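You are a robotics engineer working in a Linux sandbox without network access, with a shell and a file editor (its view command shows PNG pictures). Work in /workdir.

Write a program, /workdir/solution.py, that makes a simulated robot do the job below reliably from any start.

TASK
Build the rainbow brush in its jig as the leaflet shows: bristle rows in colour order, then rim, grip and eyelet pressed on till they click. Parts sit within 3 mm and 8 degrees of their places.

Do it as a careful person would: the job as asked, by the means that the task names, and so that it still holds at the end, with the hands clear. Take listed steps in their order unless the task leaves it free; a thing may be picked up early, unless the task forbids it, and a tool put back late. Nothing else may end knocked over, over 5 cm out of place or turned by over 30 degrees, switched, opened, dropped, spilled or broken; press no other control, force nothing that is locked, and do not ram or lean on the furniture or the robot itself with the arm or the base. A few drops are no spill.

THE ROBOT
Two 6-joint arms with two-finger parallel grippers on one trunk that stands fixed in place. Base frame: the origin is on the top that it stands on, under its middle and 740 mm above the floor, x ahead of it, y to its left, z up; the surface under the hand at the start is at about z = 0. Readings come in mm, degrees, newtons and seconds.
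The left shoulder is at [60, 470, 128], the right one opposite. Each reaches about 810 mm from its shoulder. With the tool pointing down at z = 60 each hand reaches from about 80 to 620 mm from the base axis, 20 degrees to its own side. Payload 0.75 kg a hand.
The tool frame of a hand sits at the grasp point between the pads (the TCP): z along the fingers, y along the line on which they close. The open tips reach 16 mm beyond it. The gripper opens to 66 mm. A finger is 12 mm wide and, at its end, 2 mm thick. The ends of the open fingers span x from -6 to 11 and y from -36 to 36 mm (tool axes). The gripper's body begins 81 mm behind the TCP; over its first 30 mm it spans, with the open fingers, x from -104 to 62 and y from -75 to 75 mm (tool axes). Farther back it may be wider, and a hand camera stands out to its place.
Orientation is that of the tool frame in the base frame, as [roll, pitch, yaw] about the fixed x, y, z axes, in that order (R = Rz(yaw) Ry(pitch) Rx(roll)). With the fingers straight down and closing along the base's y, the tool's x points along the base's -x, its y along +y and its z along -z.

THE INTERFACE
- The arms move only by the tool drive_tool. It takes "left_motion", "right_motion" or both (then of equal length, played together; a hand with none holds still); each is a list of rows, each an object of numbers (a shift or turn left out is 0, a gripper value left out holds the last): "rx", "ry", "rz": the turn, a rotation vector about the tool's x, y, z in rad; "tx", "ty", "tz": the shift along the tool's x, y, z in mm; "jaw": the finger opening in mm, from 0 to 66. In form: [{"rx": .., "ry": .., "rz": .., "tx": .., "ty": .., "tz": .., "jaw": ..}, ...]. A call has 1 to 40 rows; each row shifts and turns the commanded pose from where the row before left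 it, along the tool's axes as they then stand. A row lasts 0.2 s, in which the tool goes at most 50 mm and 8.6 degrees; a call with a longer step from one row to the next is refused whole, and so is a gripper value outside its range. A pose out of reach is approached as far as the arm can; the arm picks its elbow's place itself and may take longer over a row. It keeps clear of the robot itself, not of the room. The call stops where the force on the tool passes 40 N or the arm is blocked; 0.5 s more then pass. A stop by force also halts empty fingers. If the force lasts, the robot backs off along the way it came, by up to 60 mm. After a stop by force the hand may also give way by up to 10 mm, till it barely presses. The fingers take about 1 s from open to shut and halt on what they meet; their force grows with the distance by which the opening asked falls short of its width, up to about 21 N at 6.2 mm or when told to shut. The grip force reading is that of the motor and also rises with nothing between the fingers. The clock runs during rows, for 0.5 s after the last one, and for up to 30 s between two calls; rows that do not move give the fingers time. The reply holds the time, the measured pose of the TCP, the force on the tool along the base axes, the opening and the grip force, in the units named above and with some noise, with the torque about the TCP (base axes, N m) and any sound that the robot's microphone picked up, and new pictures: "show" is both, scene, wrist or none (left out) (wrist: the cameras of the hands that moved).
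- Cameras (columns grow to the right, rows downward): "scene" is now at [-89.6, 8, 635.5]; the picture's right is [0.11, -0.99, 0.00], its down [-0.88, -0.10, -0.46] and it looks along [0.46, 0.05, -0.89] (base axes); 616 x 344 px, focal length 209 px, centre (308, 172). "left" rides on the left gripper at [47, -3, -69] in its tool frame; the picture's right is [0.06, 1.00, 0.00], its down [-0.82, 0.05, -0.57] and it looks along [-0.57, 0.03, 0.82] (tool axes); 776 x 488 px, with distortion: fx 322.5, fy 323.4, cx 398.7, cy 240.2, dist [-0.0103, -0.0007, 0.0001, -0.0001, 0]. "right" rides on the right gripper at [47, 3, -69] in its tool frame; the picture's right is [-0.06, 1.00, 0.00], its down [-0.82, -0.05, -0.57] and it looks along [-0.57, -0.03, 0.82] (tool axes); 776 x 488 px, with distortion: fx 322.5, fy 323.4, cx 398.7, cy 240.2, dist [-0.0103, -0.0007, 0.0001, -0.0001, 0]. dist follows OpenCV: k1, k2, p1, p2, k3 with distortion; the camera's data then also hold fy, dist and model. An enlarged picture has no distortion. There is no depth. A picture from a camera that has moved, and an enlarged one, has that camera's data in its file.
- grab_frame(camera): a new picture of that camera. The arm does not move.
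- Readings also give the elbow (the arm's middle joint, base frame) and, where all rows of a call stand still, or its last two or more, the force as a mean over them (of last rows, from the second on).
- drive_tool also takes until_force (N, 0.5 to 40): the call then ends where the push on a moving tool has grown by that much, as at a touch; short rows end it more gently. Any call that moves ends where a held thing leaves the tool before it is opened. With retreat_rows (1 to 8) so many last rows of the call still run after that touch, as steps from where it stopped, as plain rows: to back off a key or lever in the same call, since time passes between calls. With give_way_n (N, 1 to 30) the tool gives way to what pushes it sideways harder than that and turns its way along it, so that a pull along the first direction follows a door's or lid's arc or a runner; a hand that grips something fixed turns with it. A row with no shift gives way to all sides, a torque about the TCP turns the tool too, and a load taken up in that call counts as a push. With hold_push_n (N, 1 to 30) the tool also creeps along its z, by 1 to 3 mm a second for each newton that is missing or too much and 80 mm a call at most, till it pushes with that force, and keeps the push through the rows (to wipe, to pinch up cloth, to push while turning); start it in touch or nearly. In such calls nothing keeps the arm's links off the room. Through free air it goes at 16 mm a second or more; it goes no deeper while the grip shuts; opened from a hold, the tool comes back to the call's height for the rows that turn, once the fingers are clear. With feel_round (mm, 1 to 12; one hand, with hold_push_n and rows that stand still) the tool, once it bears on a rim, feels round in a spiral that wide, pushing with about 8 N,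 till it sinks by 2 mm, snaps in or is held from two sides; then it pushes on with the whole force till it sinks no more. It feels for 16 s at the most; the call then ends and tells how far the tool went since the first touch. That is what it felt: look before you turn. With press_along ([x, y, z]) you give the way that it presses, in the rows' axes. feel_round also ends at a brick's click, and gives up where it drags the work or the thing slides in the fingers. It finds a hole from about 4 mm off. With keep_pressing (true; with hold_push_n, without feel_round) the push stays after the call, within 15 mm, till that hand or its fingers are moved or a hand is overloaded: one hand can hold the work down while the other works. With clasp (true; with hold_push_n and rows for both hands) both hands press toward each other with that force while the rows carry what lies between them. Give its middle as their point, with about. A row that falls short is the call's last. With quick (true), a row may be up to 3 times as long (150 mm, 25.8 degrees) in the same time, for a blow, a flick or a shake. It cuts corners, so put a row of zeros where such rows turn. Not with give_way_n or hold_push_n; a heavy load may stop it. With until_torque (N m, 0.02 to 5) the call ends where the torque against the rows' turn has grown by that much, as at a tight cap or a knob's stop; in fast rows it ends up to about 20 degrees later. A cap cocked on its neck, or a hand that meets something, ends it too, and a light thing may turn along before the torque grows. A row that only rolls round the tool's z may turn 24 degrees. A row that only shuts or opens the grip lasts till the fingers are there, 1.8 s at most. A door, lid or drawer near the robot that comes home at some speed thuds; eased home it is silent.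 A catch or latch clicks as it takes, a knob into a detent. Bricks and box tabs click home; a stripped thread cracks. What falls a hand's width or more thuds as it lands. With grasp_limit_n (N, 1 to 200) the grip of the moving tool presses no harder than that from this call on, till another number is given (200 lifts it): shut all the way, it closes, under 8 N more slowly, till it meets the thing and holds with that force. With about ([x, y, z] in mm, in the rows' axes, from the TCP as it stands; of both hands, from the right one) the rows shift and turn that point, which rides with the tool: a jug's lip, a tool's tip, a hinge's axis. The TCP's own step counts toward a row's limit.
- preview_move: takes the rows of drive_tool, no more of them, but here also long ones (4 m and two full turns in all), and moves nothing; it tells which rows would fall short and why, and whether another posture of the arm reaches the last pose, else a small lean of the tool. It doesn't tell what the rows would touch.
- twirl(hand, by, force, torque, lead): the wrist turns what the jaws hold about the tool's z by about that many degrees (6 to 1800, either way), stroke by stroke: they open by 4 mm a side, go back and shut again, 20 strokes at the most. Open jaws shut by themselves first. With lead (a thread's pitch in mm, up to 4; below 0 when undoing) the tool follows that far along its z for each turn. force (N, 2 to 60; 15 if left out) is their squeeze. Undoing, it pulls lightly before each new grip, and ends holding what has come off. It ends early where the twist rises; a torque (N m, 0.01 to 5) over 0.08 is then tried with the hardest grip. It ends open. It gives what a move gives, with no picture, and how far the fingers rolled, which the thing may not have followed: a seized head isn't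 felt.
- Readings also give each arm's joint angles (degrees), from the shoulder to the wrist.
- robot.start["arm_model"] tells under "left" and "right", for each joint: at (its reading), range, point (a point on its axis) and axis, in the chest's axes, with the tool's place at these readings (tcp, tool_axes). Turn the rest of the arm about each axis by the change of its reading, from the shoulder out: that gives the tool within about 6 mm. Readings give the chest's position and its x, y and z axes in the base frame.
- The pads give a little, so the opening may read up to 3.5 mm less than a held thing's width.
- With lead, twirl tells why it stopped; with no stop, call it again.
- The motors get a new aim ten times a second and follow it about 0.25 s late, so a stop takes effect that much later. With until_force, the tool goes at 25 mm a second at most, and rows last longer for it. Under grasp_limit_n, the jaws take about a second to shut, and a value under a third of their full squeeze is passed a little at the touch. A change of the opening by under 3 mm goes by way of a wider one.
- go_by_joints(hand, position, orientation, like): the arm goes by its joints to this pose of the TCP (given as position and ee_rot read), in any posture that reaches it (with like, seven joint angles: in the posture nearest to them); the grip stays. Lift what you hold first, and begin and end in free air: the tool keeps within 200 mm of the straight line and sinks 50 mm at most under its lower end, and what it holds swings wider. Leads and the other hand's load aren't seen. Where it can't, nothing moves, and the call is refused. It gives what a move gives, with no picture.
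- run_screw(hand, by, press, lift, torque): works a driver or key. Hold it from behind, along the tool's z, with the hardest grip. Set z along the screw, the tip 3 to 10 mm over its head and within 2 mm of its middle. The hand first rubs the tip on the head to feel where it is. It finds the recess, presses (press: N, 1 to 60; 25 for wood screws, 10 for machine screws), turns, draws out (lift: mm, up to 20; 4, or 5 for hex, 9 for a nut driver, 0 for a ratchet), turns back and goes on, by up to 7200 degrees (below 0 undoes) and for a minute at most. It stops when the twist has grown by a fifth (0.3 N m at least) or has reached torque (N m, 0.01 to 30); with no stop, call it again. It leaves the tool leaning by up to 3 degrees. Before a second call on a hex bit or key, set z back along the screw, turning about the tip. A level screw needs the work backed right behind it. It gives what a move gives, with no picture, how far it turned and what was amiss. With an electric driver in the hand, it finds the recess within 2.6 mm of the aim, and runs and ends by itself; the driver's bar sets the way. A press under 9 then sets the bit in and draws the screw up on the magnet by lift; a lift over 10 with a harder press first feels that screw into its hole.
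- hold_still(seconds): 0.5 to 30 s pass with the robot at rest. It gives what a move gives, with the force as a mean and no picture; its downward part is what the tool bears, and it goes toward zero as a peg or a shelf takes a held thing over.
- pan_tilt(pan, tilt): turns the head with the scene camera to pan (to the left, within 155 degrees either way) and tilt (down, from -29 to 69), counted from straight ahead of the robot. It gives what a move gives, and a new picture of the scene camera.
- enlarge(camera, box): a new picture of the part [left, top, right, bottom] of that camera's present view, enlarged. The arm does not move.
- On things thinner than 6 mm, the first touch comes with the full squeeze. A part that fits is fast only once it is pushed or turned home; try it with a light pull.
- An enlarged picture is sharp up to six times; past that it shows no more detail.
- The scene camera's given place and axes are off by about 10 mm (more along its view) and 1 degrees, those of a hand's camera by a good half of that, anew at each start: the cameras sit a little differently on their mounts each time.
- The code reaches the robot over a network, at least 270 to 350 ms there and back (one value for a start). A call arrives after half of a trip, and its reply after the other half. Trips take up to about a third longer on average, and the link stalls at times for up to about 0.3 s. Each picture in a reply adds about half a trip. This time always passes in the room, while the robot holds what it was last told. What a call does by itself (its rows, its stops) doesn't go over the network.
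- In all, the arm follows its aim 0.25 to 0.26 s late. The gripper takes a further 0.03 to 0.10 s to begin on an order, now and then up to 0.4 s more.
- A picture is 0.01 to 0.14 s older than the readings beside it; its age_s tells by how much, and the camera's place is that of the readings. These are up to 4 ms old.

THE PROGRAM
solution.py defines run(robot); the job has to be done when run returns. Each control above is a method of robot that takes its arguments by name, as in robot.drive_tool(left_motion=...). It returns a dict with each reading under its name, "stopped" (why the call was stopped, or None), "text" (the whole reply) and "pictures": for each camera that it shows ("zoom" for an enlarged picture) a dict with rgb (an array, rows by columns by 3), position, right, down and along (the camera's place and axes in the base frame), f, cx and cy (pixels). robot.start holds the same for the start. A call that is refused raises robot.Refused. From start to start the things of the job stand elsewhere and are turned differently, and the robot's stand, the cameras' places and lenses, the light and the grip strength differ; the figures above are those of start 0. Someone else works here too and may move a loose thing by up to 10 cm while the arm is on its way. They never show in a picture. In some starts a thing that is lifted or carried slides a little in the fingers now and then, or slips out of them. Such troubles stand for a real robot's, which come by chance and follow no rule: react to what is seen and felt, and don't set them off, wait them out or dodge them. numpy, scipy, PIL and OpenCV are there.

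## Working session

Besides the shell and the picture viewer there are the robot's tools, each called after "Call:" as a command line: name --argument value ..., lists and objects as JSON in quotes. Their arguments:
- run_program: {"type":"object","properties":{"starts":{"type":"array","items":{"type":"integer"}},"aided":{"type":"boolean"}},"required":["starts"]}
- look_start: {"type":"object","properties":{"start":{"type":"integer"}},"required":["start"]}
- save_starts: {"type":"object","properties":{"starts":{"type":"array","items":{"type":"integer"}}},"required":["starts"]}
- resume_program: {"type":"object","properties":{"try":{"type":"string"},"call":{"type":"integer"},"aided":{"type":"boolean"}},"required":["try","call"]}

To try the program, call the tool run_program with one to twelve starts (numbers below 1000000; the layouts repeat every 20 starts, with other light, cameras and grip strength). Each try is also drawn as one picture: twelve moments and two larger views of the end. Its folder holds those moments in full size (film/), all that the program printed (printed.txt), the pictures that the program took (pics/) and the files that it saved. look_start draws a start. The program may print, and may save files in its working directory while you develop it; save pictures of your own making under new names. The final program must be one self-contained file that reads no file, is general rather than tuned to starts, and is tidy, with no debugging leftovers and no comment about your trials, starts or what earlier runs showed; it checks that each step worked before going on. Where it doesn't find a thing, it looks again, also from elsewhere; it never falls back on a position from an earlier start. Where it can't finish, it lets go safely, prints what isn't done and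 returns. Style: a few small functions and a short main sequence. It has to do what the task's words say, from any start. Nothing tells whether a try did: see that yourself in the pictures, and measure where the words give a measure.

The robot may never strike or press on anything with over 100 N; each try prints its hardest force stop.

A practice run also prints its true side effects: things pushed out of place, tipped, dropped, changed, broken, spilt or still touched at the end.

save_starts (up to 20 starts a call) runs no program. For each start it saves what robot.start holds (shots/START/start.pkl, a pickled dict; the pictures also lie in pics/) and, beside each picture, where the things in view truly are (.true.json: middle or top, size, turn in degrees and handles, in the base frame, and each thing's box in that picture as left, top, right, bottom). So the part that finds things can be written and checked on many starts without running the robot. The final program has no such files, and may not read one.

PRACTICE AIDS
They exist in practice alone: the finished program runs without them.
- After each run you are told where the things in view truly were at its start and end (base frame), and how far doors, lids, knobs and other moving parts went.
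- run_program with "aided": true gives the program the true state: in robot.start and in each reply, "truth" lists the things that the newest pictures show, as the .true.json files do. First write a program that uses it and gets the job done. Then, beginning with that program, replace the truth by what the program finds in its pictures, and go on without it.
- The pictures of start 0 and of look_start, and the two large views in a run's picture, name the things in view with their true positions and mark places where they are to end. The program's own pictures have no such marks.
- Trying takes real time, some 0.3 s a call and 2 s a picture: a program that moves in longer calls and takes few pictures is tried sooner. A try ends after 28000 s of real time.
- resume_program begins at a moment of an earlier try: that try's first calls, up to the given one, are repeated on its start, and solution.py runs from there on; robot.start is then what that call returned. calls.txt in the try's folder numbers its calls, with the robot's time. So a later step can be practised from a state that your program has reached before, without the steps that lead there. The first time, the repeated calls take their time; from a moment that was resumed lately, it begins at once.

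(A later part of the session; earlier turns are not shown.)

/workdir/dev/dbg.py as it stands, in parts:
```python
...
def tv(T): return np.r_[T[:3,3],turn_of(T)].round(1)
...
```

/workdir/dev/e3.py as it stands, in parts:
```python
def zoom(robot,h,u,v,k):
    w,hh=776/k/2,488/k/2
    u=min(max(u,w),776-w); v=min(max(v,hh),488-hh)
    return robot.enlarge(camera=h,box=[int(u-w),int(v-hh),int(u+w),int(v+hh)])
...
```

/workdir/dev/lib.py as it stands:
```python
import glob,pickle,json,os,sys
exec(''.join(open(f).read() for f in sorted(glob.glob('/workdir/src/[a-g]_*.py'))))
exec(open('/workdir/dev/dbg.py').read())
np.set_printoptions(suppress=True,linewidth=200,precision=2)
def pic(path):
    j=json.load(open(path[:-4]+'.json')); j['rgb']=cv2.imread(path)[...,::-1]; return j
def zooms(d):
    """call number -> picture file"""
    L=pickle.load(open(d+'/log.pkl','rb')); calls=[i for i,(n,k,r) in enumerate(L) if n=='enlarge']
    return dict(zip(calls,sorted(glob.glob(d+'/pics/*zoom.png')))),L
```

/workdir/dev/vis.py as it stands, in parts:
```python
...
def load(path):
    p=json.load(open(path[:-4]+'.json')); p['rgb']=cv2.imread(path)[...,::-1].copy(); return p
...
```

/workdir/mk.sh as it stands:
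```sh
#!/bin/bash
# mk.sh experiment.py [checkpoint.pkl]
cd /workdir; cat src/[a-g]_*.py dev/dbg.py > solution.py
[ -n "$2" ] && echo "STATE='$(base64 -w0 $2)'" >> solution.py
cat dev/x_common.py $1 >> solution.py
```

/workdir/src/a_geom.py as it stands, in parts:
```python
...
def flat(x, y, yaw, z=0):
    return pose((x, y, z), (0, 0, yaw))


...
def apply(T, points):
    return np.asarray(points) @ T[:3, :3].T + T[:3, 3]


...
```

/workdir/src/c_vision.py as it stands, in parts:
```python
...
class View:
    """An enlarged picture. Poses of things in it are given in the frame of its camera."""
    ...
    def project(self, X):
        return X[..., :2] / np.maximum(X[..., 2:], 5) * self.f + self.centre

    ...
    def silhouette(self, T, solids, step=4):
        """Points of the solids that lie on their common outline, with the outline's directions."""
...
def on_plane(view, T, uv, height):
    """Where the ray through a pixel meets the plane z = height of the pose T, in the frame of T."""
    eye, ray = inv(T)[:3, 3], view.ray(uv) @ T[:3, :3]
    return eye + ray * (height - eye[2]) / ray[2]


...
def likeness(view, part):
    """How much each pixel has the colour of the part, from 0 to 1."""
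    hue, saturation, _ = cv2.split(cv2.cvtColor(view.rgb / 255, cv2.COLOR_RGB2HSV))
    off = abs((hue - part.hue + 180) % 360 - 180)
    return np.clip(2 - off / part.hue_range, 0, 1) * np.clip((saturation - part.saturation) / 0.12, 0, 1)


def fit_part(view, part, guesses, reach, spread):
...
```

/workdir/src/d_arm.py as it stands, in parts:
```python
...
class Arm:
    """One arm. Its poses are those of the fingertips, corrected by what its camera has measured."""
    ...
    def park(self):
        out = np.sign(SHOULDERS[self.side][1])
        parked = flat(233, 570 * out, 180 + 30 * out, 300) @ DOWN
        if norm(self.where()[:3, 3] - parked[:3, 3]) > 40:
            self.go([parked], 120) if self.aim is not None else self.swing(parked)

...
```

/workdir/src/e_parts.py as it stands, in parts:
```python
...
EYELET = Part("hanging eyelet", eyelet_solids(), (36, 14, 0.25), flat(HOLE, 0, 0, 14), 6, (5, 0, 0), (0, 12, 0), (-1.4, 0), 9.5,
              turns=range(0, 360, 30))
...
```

View /workdir/v/m.png

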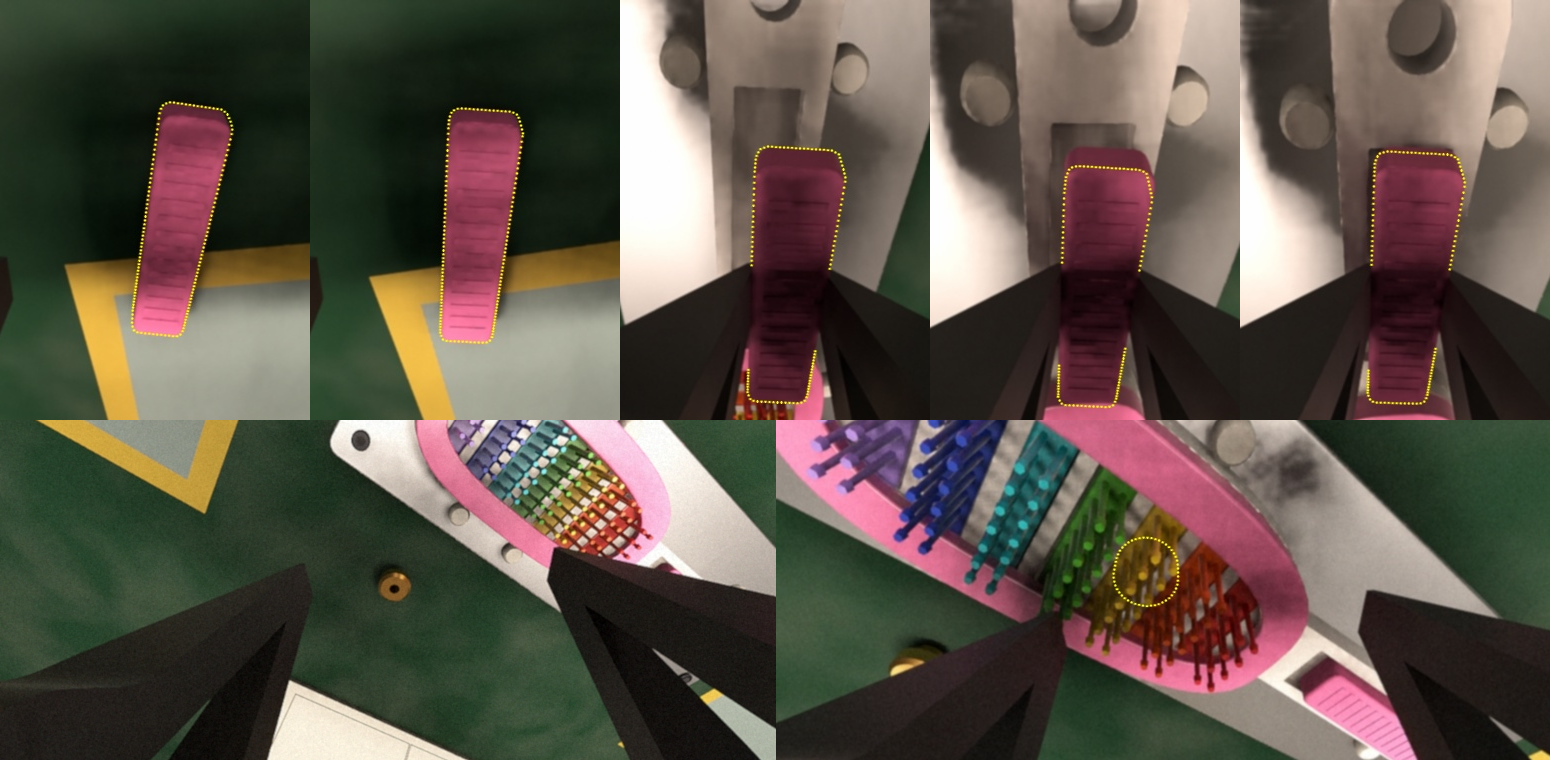

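```bash
cd /workdir; cat > dev/t1.py <<'E'
exec(open('/workdir/dev/lib.py').read())
fs=sorted(glob.glob('runs/028_start1/pics/*zoom.png'))
v=View(pic(fs[-3])); p=EYELET
pt=on_plane(v,inv(v.camera),np.array([394,226]),10); print(pt)
T,sh=fit_part(v,p,[inv(v.camera)@flat(*pt[:2],0)],30,(9,9,9,.5,.5,9)); print(sh,tv(v.camera@T))
P=v.project(apply(T,v.silhouette(T,p.solids)[0]))
im=cv2.resize(np.clip(v.rgb[196:256,364:424,::-1]*1.5,0,255).astype(np.uint8),None,fx=8,fy=8,interpolation=cv2.INTER_CUBIC)
lk=cv2.resize((likeness(v,p)[196:256,364:424]*255).astype(np.uint8),None,fx=8,fy=8)
for u in P: cv2.circle(im,tuple(((u-(364,196)+.5)*8).astype(int)),2,(0,255,255),-1)
cv2.imwrite('v/m.png',np.hstack([im,np.dstack([lk]*3)]))
E
python3 dev/t1.py
```

```text
[ 444.24 -156.45   10.  ]
0.4 [ 443.5 -157.    -1.1    0.    -0.     0.1]
```

View /workdir/v/m.png

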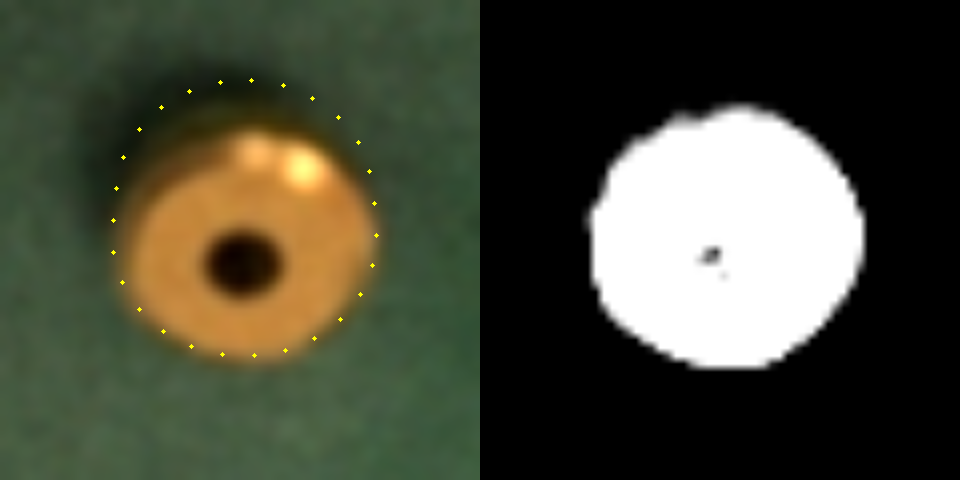

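```bash
cd /workdir; cat > dev/e18.py <<'E'
def main(robot):
    A=[Arm(robot,'right'),Arm(robot,'left')]
    for a in A: a.park()
    robot.pan_tilt(pan=0,tilt=64)
    for r in range(3):
        for c in range(3): robot.enlarge(camera='scene',box=[c*205,r*114,c*205+206,r*114+115])
E
./mk.sh dev/e18.py
```

```text
(no output)
```

Call:
run_program --starts '[100,101,102,103,104,105,106,107,108,109]' --aided true

```text
start 100: the program ran to its end; ended at 11 s after 12 calls; force stops 0; side effects: none; picture: runs/029_start100/film.png
truly, at the start (base frame, mm): red bristle row middle [241.0, 36.0, 14.0], turned 180.0 degrees; orange bristle row middle [238.0, -242.0, 14.0], turned 178.0 degrees; yellow bristle row middle [276.0, 296.0, 14.0], turned 49.0 degrees; green bristle row middle [453.0, -212.0, 14.0], turned -57.0 degrees; teal bristle row middle [271.0, -27.0, 14.0], turned 146.0 degrees; blue bristle row middle [484.0, -405.0, 14.0], turned 165.0 degrees; purple bristle row middle [336.0, 206.0, 14.0], turned -51.0 degrees; brush rim middle [134.0, -335.0, 5.0], turned 134.0 degrees; handle grip middle [493.0, 150.0, 6.0], turned -155.0 degrees; hanging eyelet middle [341.0, -295.0, 7.0], turned 63.0 degrees; brush body middle [370.0, -86.0, 16.0], turned -90.0 degrees; leaflet middle [616.0, -133.0, 133.0], turned -96.0 degrees; eyelet stand middle [335.0, -400.0, 5.0], turned -90.0 degrees
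truly, at the end (base frame, mm): red bristle row middle [241.0, 36.0, 14.0], turned 180.0 degrees; orange bristle row middle [238.0, -242.0, 14.0], turned 178.0 degrees; yellow bristle row middle [276.0, 296.0, 14.0], turned 49.0 degrees; green bristle row middle [453.0, -212.0, 14.0], turned -57.0 degrees; teal bristle row middle [271.0, -27.0, 14.0], turned 146.0 degrees; blue bristle row middle [484.0, -405.0, 14.0], turned 165.0 degrees; purple bristle row middle [336.0, 206.0, 14.0], turned -51.0 degrees; brush rim middle [134.0, -335.0, 5.0], turned 134.0 degrees; handle grip middle [493.0, 150.0, 6.0], turned -155.0 degrees; hanging eyelet middle [341.0, -295.0, 7.0], turned 63.0 degrees; eyelet stand middle [335.0, -400.0, 5.0], turned -90.0 degrees

start 101: the program ran to its end; ended at 11 s after 12 calls; force stops 0; side effects: none; picture: runs/029_start101/film.png
truly, at the start (base frame, mm): red bristle row middle [142.0, -16.0, 14.0], turned -159.0 degrees; orange bristle row middle [278.0, -386.0, 14.0], turned 141.0 degrees; yellow bristle row middle [433.0, 186.0, 14.0], turned -65.0 degrees; green bristle row middle [545.0, -475.0, 14.0], turned 103.0 degrees; teal bristle row middle [494.0, 190.0, 14.0], turned 161.0 degrees; blue bristle row middle [418.0, -352.0, 14.0], turned -70.0 degrees; purple bristle row middle [515.0, -24.0, 14.0], turned 62.0 degrees; brush rim middle [224.0, -104.0, 5.0], turned 94.0 degrees; handle grip middle [190.0, 115.0, 6.0], turned -13.0 degrees; hanging eyelet middle [456.0, -161.0, 7.0], turned -96.0 degrees; brush body middle [370.0, -86.0, 16.0], turned -90.0 degrees; leaflet middle [663.0, 29.0, 133.0], turned -91.0 degrees; eyelet stand middle [335.0, -400.0, 5.0], turned -90.0 degrees
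truly, at the end (base frame, mm): red bristle row middle [142.0, -16.0, 14.0], turned -159.0 degrees; orange bristle row middle [278.0, -386.0, 14.0], turned 141.0 degrees; yellow bristle row middle [433.0, 186.0, 14.0], turned -65.0 degrees; green bristle row middle [545.0, -475.0, 14.0], turned 103.0 degrees; teal bristle row middle [494.0, 190.0, 14.0], turned 161.0 degrees; blue bristle row middle [418.0, -352.0, 14.0], turned -70.0 degrees; purple bristle row middle [515.0, -24.0, 14.0], turned 62.0 degrees; brush rim middle [224.0, -104.0, 5.0], turned 94.0 degrees; handle grip middle [190.0, 115.0, 6.0], turned -13.0 degrees; eyelet stand middle [335.0, -400.0, 5.0], turned -90.0 degrees

start 102: the program ran to its end; ended at 10 s after 12 calls; force stops 0; side effects: none; picture: runs/029_start102/film.png
truly, at the start (base frame, mm): red bristle row middle [165.0, 134.0, 14.0], turned 99.0 degrees; orange bristle row middle [516.0, -261.0, 14.0], turned -26.0 degrees; yellow bristle row middle [397.0, 382.0, 14.0], turned 68.0 degrees; green bristle row middle [392.0, -120.0, 14.0], turned 45.0 degrees; teal bristle row middle [103.0, 19.0, 14.0], turned 2.0 degrees; blue bristle row middle [435.0, -31.0, 14.0], turned 75.0 degrees; purple bristle row middle [246.0, 452.0, 14.0], turned 47.0 degrees; brush rim middle [255.0, -153.0, 5.0], turned 174.0 degrees; handle grip middle [374.0, 184.0, 6.0], turned -29.0 degrees; hanging eyelet middle [281.0, -233.0, 7.0], turned -31.0 degrees; eyelet stand middle [285.0, -300.0, 5.0], turned -90.0 degrees
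truly, at the end (base frame, mm): red bristle row middle [165.0, 134.0, 14.0], turned 99.0 degrees; orange bristle row middle [516.0, -261.0, 14.0], turned -26.0 degrees; yellow bristle row middle [397.0, 382.0, 14.0], turned 68.0 degrees; green bristle row middle [392.0, -120.0, 14.0], turned 45.0 degrees; teal bristle row middle [103.0, 19.0, 14.0], turned 2.0 degrees; blue bristle row middle [435.0, -31.0, 14.0], turned 75.0 degrees; purple bristle row middle [246.0, 452.0, 14.0], turned 47.0 degrees; brush rim middle [255.0, -153.0, 5.0], turned 174.0 degrees; handle grip middle [374.0, 184.0, 6.0], turned -29.0 degrees; hanging eyelet middle [281.0, -233.0, 7.0], turned -31.0 degrees; eyelet stand middle [285.0, -300.0, 5.0], turned -90.0 degrees

start 103: the program ran to its end; ended at 11 s after 12 calls; force stops 0; side effects: none; picture: runs/029_start103/film.png
truly, at the start (base frame, mm): red bristle row middle [40.0, 189.0, 14.0], turned 69.0 degrees; orange bristle row middle [416.0, -116.0, 14.0], turned 124.0 degrees; yellow bristle row middle [164.0, 29.0, 14.0], turned -40.0 degrees; green bristle row middle [69.0, -103.0, 14.0], turned -125.0 degrees; teal bristle row middle [412.0, -55.0, 14.0], turned -118.0 degrees; blue bristle row middle [203.0, -117.0, 14.0], turned -58.0 degrees; purple bristle row middle [371.0, 165.0, 14.0], turned -154.0 degrees; brush rim middle [218.0, -216.0, 5.0], turned 2.0 degrees; handle grip middle [114.0, 185.0, 6.0], turned -31.0 degrees; hanging eyelet middle [85.0, -57.0, 7.0], turned 177.0 degrees; brush body middle [320.0, -36.0, 16.0], turned -90.0 degrees; leaflet middle [597.0, -47.0, 133.0], turned -93.0 degrees; eyelet stand middle [285.0, -350.0, 5.0], turned -90.0 degrees
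truly, at the end (base frame, mm): red bristle row middle [40.0, 189.0, 14.0], turned 69.0 degrees; orange bristle row middle [416.0, -116.0, 14.0], turned 124.0 degrees; yellow bristle row middle [164.0, 29.0, 14.0], turned -40.0 degrees; green bristle row middle [69.0, -103.0, 14.0], turned -125.0 degrees; teal bristle row middle [412.0, -55.0, 14.0], turned -118.0 degrees; blue bristle row middle [203.0, -117.0, 14.0], turned -58.0 degrees; purple bristle row middle [371.0, 165.0, 14.0], turned -154.0 degrees; brush rim middle [218.0, -216.0, 5.0], turned 2.0 degrees; handle grip middle [114.0, 185.0, 6.0], turned -31.0 degrees; hanging eyelet middle [85.0, -57.0, 7.0], turned 177.0 degrees; eyelet stand middle [285.0, -350.0, 5.0], turned -90.0 degrees

start 104: the program ran to its end; ended at 11 s after 12 calls; force stops 0; side effects: none; picture: runs/029_start104/film.png
truly, at the start (base frame, mm): red bristle row middle [288.0, 299.0, 14.0], turned -21.0 degrees; orange bristle row middle [296.0, -283.0, 14.0], turned 52.0 degrees; yellow bristle row middle [151.0, -57.0, 14.0], turned -23.0 degrees; green bristle row middle [290.0, -62.0, 14.0], turned -123.0 degrees; teal bristle row middle [499.0, 235.0, 14.0], turned 169.0 degrees; blue bristle row middle [204.0, -324.0, 14.0], turned -50.0 degrees; purple bristle row middle [325.0, 239.0, 14.0], turned 114.0 degrees; brush rim middle [172.0, -165.0, 5.0], turned 133.0 degrees; handle grip middle [441.0, 106.0, 6.0], turned -98.0 degrees; hanging eyelet middle [523.0, -80.0, 7.0], turned 100.0 degrees; brush body middle [370.0, -86.0, 16.0], turned -90.0 degrees; leaflet middle [661.0, -33.0, 133.0], turned -89.0 degrees; eyelet stand middle [335.0, -400.0, 5.0], turned -90.0 degrees
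truly, at the end (base frame, mm): red bristle row middle [288.0, 299.0, 14.0], turned -21.0 degrees; orange bristle row middle [296.0, -283.0, 14.0], turned 52.0 degrees; yellow bristle row middle [151.0, -57.0, 14.0], turned -23.0 degrees; green bristle row middle [290.0, -62.0, 14.0], turned -123.0 degrees; teal bristle row middle [499.0, 235.0, 14.0], turned 169.0 degrees; blue bristle row middle [204.0, -324.0, 14.0], turned -50.0 degrees; purple bristle row middle [325.0, 239.0, 14.0], turned 114.0 degrees; brush rim middle [172.0, -165.0, 5.0], turned 133.0 degrees; handle grip middle [441.0, 106.0, 6.0], turned -98.0 degrees; hanging eyelet middle [523.0, -80.0, 7.0], turned 100.0 degrees; eyelet stand middle [335.0, -400.0, 5.0], turned -90.0 degrees

start 105: the program ran to its end; ended at 13 s after 12 calls; force stops 0; side effects: none; picture: runs/029_start105/film.png
truly, at the start (base frame, mm): red bristle row middle [246.0, 74.0, 14.0], turned 142.0 degrees; orange bristle row middle [457.0, -320.0, 14.0], turned 119.0 degrees; yellow bristle row middle [405.0, 282.0, 14.0], turned -127.0 degrees; green bristle row middle [447.0, -240.0, 14.0], turned 16.0 degrees; teal bristle row middle [256.0, 122.0, 14.0], turned 83.0 degrees; blue bristle row middle [410.0, -357.0, 14.0], turned 153.0 degrees; purple bristle row middle [322.0, 68.0, 14.0], turned -134.0 degrees; brush rim middle [393.0, -497.0, 5.0], turned -2.0 degrees; handle grip middle [194.0, -38.0, 6.0], turned 113.0 degrees; brush body middle [370.0, -86.0, 16.0], turned -90.0 degrees; leaflet middle [651.0, -111.0, 133.0], turned -88.0 degrees; eyelet stand middle [335.0, -400.0, 5.0], turned -90.0 degrees
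truly, at the end (base frame, mm): red bristle row middle [246.0, 74.0, 14.0], turned 142.0 degrees; orange bristle row middle [457.0, -320.0, 14.0], turned 119.0 degrees; yellow bristle row middle [405.0, 282.0, 14.0], turned -127.0 degrees; green bristle row middle [447.0, -240.0, 14.0], turned 16.0 degrees; teal bristle row middle [256.0, 122.0, 14.0], turned 83.0 degrees; blue bristle row middle [410.0, -357.0, 14.0], turned 153.0 degrees; purple bristle row middle [322.0, 68.0, 14.0], turned -134.0 degrees; brush rim middle [393.0, -497.0, 5.0], turned -2.0 degrees; handle grip middle [194.0, -38.0, 6.0], turned 113.0 degrees; eyelet stand middle [335.0, -400.0, 5.0], turned -90.0 degrees

start 106: the program ran to its end; ended at 11 s after 12 calls; force stops 0; side effects: none; picture: runs/029_start106/film.png
truly, at the start (base frame, mm): red bristle row middle [311.0, 169.0, 14.0], turned -149.0 degrees; orange bristle row middle [453.0, -25.0, 14.0], turned 110.0 degrees; yellow bristle row middle [205.0, 114.0, 14.0], turned 162.0 degrees; teal bristle row middle [228.0, 46.0, 14.0], turned -115.0 degrees; blue bristle row middle [530.0, -425.0, 14.0], turned -117.0 degrees; purple bristle row middle [408.0, 201.0, 14.0], turned 133.0 degrees; brush rim middle [259.0, -176.0, 5.0], turned -97.0 degrees; handle grip middle [408.0, 105.0, 6.0], turned 68.0 degrees; hanging eyelet middle [393.0, -323.0, 7.0], turned -96.0 degrees; brush body middle [370.0, -86.0, 16.0], turned -90.0 degrees; leaflet middle [651.0, -15.0, 133.0], turned -90.0 degrees; eyelet stand middle [335.0, -400.0, 5.0], turned -90.0 degrees
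truly, at the end (base frame, mm): red bristle row middle [311.0, 169.0, 14.0], turned -149.0 degrees; orange bristle row middle [453.0, -25.0, 14.0], turned 110.0 degrees; yellow bristle row middle [205.0, 114.0, 14.0], turned 162.0 degrees; green bristle row middle [470.0, -202.0, 14.0], turned -120.0 degrees; teal bristle row middle [228.0, 46.0, 14.0], turned -115.0 degrees; purple bristle row middle [408.0, 201.0, 14.0], turned 133.0 degrees; brush rim middle [259.0, -176.0, 5.0], turned -97.0 degrees; handle grip middle [408.0, 105.0, 6.0], turned 68.0 degrees; hanging eyelet middle [393.0, -323.0, 7.0], turned -96.0 degrees; eyelet stand middle [335.0, -400.0, 5.0], turned -90.0 degrees

start 107: the program ran to its end; ended at 11 s after 12 calls; force stops 0; side effects: none; picture: runs/029_start107/film.png
truly, at the start (base frame, mm): red bristle row middle [292.0, 227.0, 14.0], turned -140.0 degrees; orange bristle row middle [329.0, -255.0, 14.0], turned -107.0 degrees; yellow bristle row middle [52.0, 84.0, 14.0], turned 4.0 degrees; green bristle row middle [137.0, -318.0, 14.0], turned -69.0 degrees; teal bristle row middle [240.0, 135.0, 14.0], turned -167.0 degrees; blue bristle row middle [191.0, -85.0, 14.0], turned 30.0 degrees; purple bristle row middle [96.0, 24.0, 14.0], turned -4.0 degrees; brush rim middle [128.0, -218.0, 5.0], turned 100.0 degrees; handle grip middle [261.0, 27.0, 6.0], turned 92.0 degrees; brush body middle [320.0, -36.0, 16.0], turned -90.0 degrees; leaflet middle [551.0, -28.0, 133.0], turned -105.0 degrees; eyelet stand middle [285.0, -350.0, 5.0], turned -90.0 degrees
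truly, at the end (base frame, mm): red bristle row middle [292.0, 227.0, 14.0], turned -140.0 degrees; orange bristle row middle [329.0, -255.0, 14.0], turned -107.0 degrees; yellow bristle row middle [52.0, 84.0, 14.0], turned 4.0 degrees; green bristle row middle [137.0, -318.0, 14.0], turned -69.0 degrees; teal bristle row middle [240.0, 135.0, 14.0], turned -167.0 degrees; blue bristle row middle [191.0, -85.0, 14.0], turned 30.0 degrees; purple bristle row middle [96.0, 24.0, 14.0], turned -4.0 degrees; brush rim middle [128.0, -218.0, 5.0], turned 100.0 degrees; handle grip middle [261.0, 27.0, 6.0], turned 92.0 degrees; eyelet stand middle [285.0, -350.0, 5.0], turned -90.0 degrees

start 108: the program ran to its end; ended at 11 s after 12 calls; force stops 0; side effects: none; picture: runs/029_start108/film.png
truly, at the start (base frame, mm): red bristle row middle [113.0, 80.0, 14.0], turned -52.0 degrees; orange bristle row middle [350.0, -20.0, 14.0], turned 58.0 degrees; yellow bristle row middle [498.0, 291.0, 14.0], turned 71.0 degrees; green bristle row middle [138.0, -140.0, 14.0], turned -106.0 degrees; teal bristle row middle [600.0, 223.0, 14.0], turned -172.0 degrees; blue bristle row middle [495.0, -17.0, 14.0], turned 169.0 degrees; purple bristle row middle [424.0, 117.0, 14.0], turned -97.0 degrees; brush rim middle [532.0, -462.0, 5.0], turned -153.0 degrees; handle grip middle [250.0, -88.0, 6.0], turned 54.0 degrees; hanging eyelet middle [242.0, -171.0, 7.0], turned 170.0 degrees; brush body middle [420.0, -36.0, 16.0], turned -90.0 degrees; eyelet stand middle [385.0, -350.0, 5.0], turned -90.0 degrees; leaflet middle [685.0, -40.0, 133.0], turned -95.0 degrees
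truly, at the end (base frame, mm): red bristle row middle [113.0, 80.0, 14.0], turned -52.0 degrees; orange bristle row middle [350.0, -20.0, 14.0], turned 58.0 degrees; yellow bristle row middle [498.0, 291.0, 14.0], turned 71.0 degrees; green bristle row middle [138.0, -140.0, 14.0], turned -106.0 degrees; teal bristle row middle [600.0, 223.0, 14.0], turned -172.0 degrees; blue bristle row middle [495.0, -17.0, 14.0], turned 169.0 degrees; purple bristle row middle [424.0, 117.0, 14.0], turned -97.0 degrees; brush rim middle [532.0, -462.0, 5.0], turned -153.0 degrees; handle grip middle [250.0, -88.0, 6.0], turned 54.0 degrees; eyelet stand middle [385.0, -350.0, 5.0], turned -90.0 degrees

start 109: the program ran to its end; ended at 12 s after 12 calls; force stops 0; side effects: none; picture: runs/029_start109/film.png
truly, at the start (base frame, mm): red bristle row middle [154.0, -22.0, 14.0], turned 68.0 degrees; orange bristle row middle [458.0, -427.0, 14.0], turned 81.0 degrees; yellow bristle row middle [479.0, 268.0, 14.0], turned 19.0 degrees; green bristle row middle [347.0, -354.0, 14.0], turned -79.0 degrees; teal bristle row middle [303.0, -14.0, 14.0], turned -33.0 degrees; blue bristle row middle [166.0, -139.0, 14.0], turned -43.0 degrees; purple bristle row middle [269.0, 182.0, 14.0], turned -114.0 degrees; brush rim middle [249.0, -371.0, 5.0], turned -80.0 degrees; handle grip middle [448.0, 0.0, 6.0], turned -69.0 degrees; hanging eyelet middle [276.0, -278.0, 7.0], turned -158.0 degrees; brush body middle [370.0, -86.0, 16.0], turned -90.0 degrees; leaflet middle [649.0, -7.0, 133.0], turned -90.0 degrees; eyelet stand middle [335.0, -400.0, 5.0], turned -90.0 degrees
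truly, at the end (base frame, mm): red bristle row middle [154.0, -22.0, 14.0], turned 68.0 degrees; orange bristle row middle [458.0, -427.0, 14.0], turned 81.0 degrees; yellow bristle row middle [479.0, 268.0, 14.0], turned 19.0 degrees; green bristle row middle [347.0, -354.0, 14.0], turned -79.0 degrees; teal bristle row middle [303.0, -14.0, 14.0], turned -33.0 degrees; blue bristle row middle [166.0, -139.0, 14.0], turned -43.0 degrees; purple bristle row middle [269.0, 182.0, 14.0], turned -114.0 degrees; brush rim middle [249.0, -371.0, 5.0], turned -80.0 degrees; handle grip middle [448.0, 0.0, 6.0], turned -69.0 degrees; eyelet stand middle [335.0, -400.0, 5.0], turned -90.0 degrees
```

```bash
cd /workdir; cat > dev/sv.py <<'E'
exec(open('/workdir/dev/lib.py').read())
def stitched(tiles):
    first=tiles[0]; h,w=first['rgb'].shape[:2]
    rgb=np.zeros((3*h,3*w,3),np.uint8)
    for t in tiles:
        k=first['f']/t['f']; M=np.array([[k,0,first['cx']-k*t['cx']],[0,k,first['cy']-k*t['cy']]])
        cv2.warpAffine(np.ascontiguousarray(t['rgb']),M,rgb.shape[1::-1],rgb,borderMode=cv2.BORDER_TRANSPARENT)
    return dict(first,rgb=rgb)
def scene(S):
    d=glob.glob('/workdir/runs/0[23]*_start%d'%S)[0]
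    return stitched([pic(f) for f in sorted(glob.glob(d+'/pics/*zoom.png'))[:9]])
def things(S):
    d=glob.glob('/workdir/runs/0[23]*_start%d'%S)[0]; T={}
    for t in json.load(open('/workdir/shots/%d/pics/000_scene.true.json'%(S%20)))['things']: T[t['name']]=t
    for n,k,r in pickle.load(open(d+'/log.pkl','rb')):
        for t in r.get('truth') or []: T[t['name']]=t
    return T
if __name__=='__main__':
    ims=[cv2.resize(scene(S)['rgb'][...,::-1],None,fx=.42,fy=.42,interpolation=cv2.INTER_AREA) for S in (100,102,105,107)]
    cv2.imwrite('v/m.png',np.vstack([np.hstack(ims[:2]),np.hstack(ims[2:])]))
    print([round(scene(S)['f']) for S in range(100,110)])
E
python3 dev/sv.py
```

```text
[647, 635, 775, 819, 693, 634, 627, 632, 615, 650]
```

View /workdir/v/m.png

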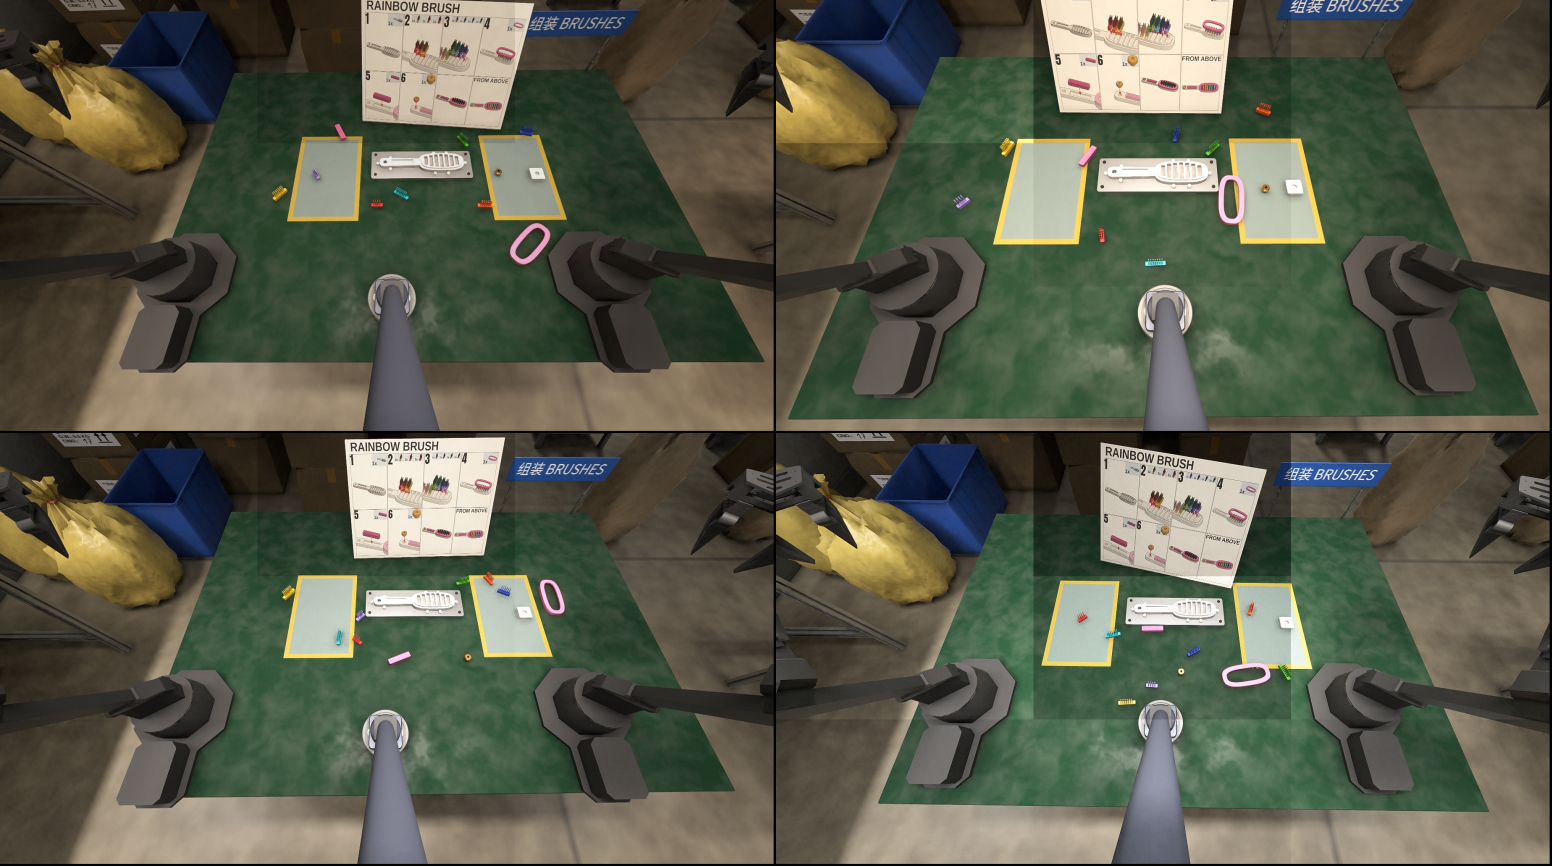

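```bash
cd /workdir && ls && wc -l src/*.py dev/*.py && cat mk.sh rep.sh last.sh && cat src/a_geom.py src/b_shapes.py
```

```text
dev
last.sh
mk.sh
mont.py
old
pics
rep.sh
runs
shots
solution.py
src
start0
v
   51 src/a_geom.py
   75 src/b_shapes.py
  238 src/c_vision.py
  212 src/d_arm.py
   40 src/e_parts.py
  243 src/g_work.py
   17 dev/an1.py
    6 dev/an2.py
   20 dev/an3.py
   29 dev/an4.py
   21 dev/an5.py
   16 dev/an6.py
   57 dev/base.py
   34 dev/cal1.py
   43 dev/cal2.py
   26 dev/cal3.py
   16 dev/col.py
   55 dev/dbg.py
   15 dev/e1.py
    9 dev/e10.py
   17 dev/e11.py
   20 dev/e12.py
   18 dev/e13.py
   23 dev/e14.py
    6 dev/e15.py
   13 dev/e16.py
    1 dev/e17.py
    6 dev/e18.py
   47 dev/e2.py
   18 dev/e3.py
   22 dev/e4.py
   11 dev/e5.py
   12 dev/e6.py
   15 dev/e7.py
   17 dev/e8.py
   12 dev/e9.py
   24 dev/fin.py
   26 dev/kin.py
   10 dev/lib.py
   11 dev/pitch.py
   60 dev/prt.py
   24 dev/servo.py
   21 dev/sv.py
   10 dev/t1.py
   97 dev/trk.py
   25 dev/vis.py
   46 dev/x_common.py
 1835 total
#!/bin/bash
# mk.sh experiment.py [checkpoint.pkl]
cd /workdir; cat src/[a-g]_*.py dev/dbg.py > solution.py
[ -n "$2" ] && echo "STATE='$(base64 -w0 $2)'" >> solution.py
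cat dev/x_common.py $1 >> solution.py
#!/bin/bash
d=${1:-$(./last.sh)}; grep -v '^ #.*\[\|^cal\|CKPT' $d/printed.txt | cut -c1-160; grep '^ #.*\[' $d/printed.txt | awk '{printf "%s:%s:%s ", $1,$2,$3}'
#!/bin/bash
cd /workdir; d=$(ls -d runs/* | tail -1); echo $d
import cv2
import numpy as np
from numpy.linalg import inv, norm
from scipy.optimize import least_squares
from scipy.spatial.transform import Rotation


# ------------------------------------------------------------------ geometry (mm, degrees)

def pose(shift=(0, 0, 0), turn=(0, 0, 0)):
    """A 4x4 pose from a shift and a rotation vector."""
    T = np.eye(4)
    T[:3, :3] = cv2.Rodrigues(np.radians(np.array(turn, float)))[0]
    T[:3, 3] = shift
    return T


def turn_of(T):
    return Rotation.from_matrix(T[:3, :3]).as_rotvec(degrees=True)


def flat(x, y, yaw, z=0):
    return pose((x, y, z), (0, 0, yaw))


def yaw_of(T):
    return np.degrees(np.arctan2(T[1, 0] - T[0, 1], T[0, 0] + T[1, 1]))


def apply(T, points):
    return np.asarray(points) @ T[:3, :3].T + T[:3, 3]


def raised(T, dz):
    return pose((0, 0, dz)) @ T


def level(T):
    return flat(T[0, 3], T[1, 3], yaw_of(T), T[2, 3])


def tilt_of(T):
    return np.degrees(np.arccos(np.clip(T[2, 2], -1, 1)))


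def between(A, B, step=30, swing=8):
    """Evenly spaced poses after A, up to B."""
    shift, turn = B[:3, 3] - A[:3, 3], turn_of(B @ inv(A))
    n = int(max(1, np.ceil(norm(shift) / step), np.ceil(norm(turn) / swing)))
    return [pose(A[:3, 3] + shift * k / n, turn * k / n) @ pose(turn=turn_of(A)) for k in range(1, n + 1)]


# ------------------------------------------------------------------ shapes, as lists of convex solids

def oval(a, b, z, power=2, n=32, at=(0, 0)):
    t = np.arange(n) * 2 * np.pi / n
    c, s = np.cos(t), np.sin(t)
    return np.c_[at[0] + a * np.sign(c) * abs(c) ** (2 / power),
                 at[1] + b * np.sign(s) * abs(s) ** (2 / power), np.full(n, z)]


def block(width, length, height, radius):
    """A box with rounded edges, standing on z = 0."""
    ball = np.array(list(np.ndindex(2, 2, 2))[1:], float)
    ball *= radius / norm(ball, axis=1, keepdims=True)
    corner = np.array([width, length, height]) / 2 - radius + ball
    return np.vstack([corner * (1 - 2 * np.array(s)) for s in np.ndindex(2, 2, 2)]) + (0, 0, height / 2)


def row_solids(length, count, pitch):
    solids = [block(9, length, 9, 1.1)]
    for at in [(x, (k - (count - 1) / 2) * pitch) for x in (-2.2, 2.2) for k in range(count)]:
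        for sections in (((1.05, 8.7), (0.75, 25.9)), ((1.17, 25.9), (0.95, 28))):
            solids.append(np.vstack([oval(r, r, z, n=6, at=at) for r, z in sections]))
    return solids


def rim_solids():
    sections = ((62, 29, 0), (62, 29, 8.2), (61.4, 28.4, 8.8), (51.2, 17.6, 8.8), (51.2, 17.6, 4))
    rings = np.stack([oval(a, b, z, 3, 48) for a, b, z in sections], 1)
    return [np.vstack([rings[k - 1], rings[k]]) for k in range(48)]


def eyelet_solids():
    return [np.vstack([oval(r, r, z) for r, z in sections])
            for sections in (((9, 6), (9, 12.5), (7.5, 14)), ((5, 0), (5, 6)))]


def finger_solids(opening, length):
    """The last millimetres of both fingers, in the frame of the fingertips."""
    return [np.array([(x, side * (opening / 2 - 0.1 + y), -d) for d in (0, length)
                      for x in (5 + 0.225 * d, -5 - 0.34 * d) for y in (0.09 * d, 1.55 + 0.36 * d)])
            for side in (1, -1)]


SLOT_LENGTHS = (29.8, 37.8, 42.8, 44.8, 42.8, 37.8, 29.8)
HEAD, POCKET, HOLE = 54, -53, -101      # along the brush body, which is the x axis of the jig


def jig_edges():
    """Points on the jig's edges, their directions, and the sign of the brightness step outwards."""
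    def outline(corners, sign, step=2.0):
        for a, b in zip(corners, np.roll(corners, -1, 0)):
            n = max(1, int(norm(b - a) / step) - 1)
            for k in range(n):
                yield [*(a + (b - a) * (k + 1) / (n + 1)), *(b - a), sign]

    def rectangle(x, width, length, z):
        return np.array([(x + u * width / 2, v * length / 2, z) for u, v in ((-1, -1), (1, -1), (1, 1), (-1, 1))])

    edges = []
    for k, length in enumerate(SLOT_LENGTHS):
        edges += outline(rectangle(HEAD + 14 * (k - 3), 9.8, length, 24), 1)
    edges += outline(oval(55.9, 24.3, 24, 3, 96, (HEAD, 0)), 0, 9)
    edges += [e for e in outline(oval(62, 29, 20, 3, 96, (HEAD, 0)), 0, 9) if e[0] > 0 or abs(e[1]) > 13]
    handle = np.array([(-8, 11.8, 20), (-104, 14, 20), (-112, 12, 20), (-116, 7, 20)])
    edges += [e for e in outline(np.vstack([handle, handle[::-1] * (1, -1, 1)]), 0, 2.5) if e[0] < -9]
    edges += outline(rectangle(POCKET, 60.8, 15.8, 20), 1)
    edges += outline(oval(5.3, 5.3, 20, at=(HOLE, 0)), 1)
    edges += [e for e in outline(rectangle(0, 280, 92, 8), -1, 5) if abs(e[0]) < 134 or abs(e[1]) < 40]
    edges = np.array(edges)
    return edges[:, :3], edges[:, 3:6], edges[:, 6]


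JIG_EDGES = jig_edges()
```

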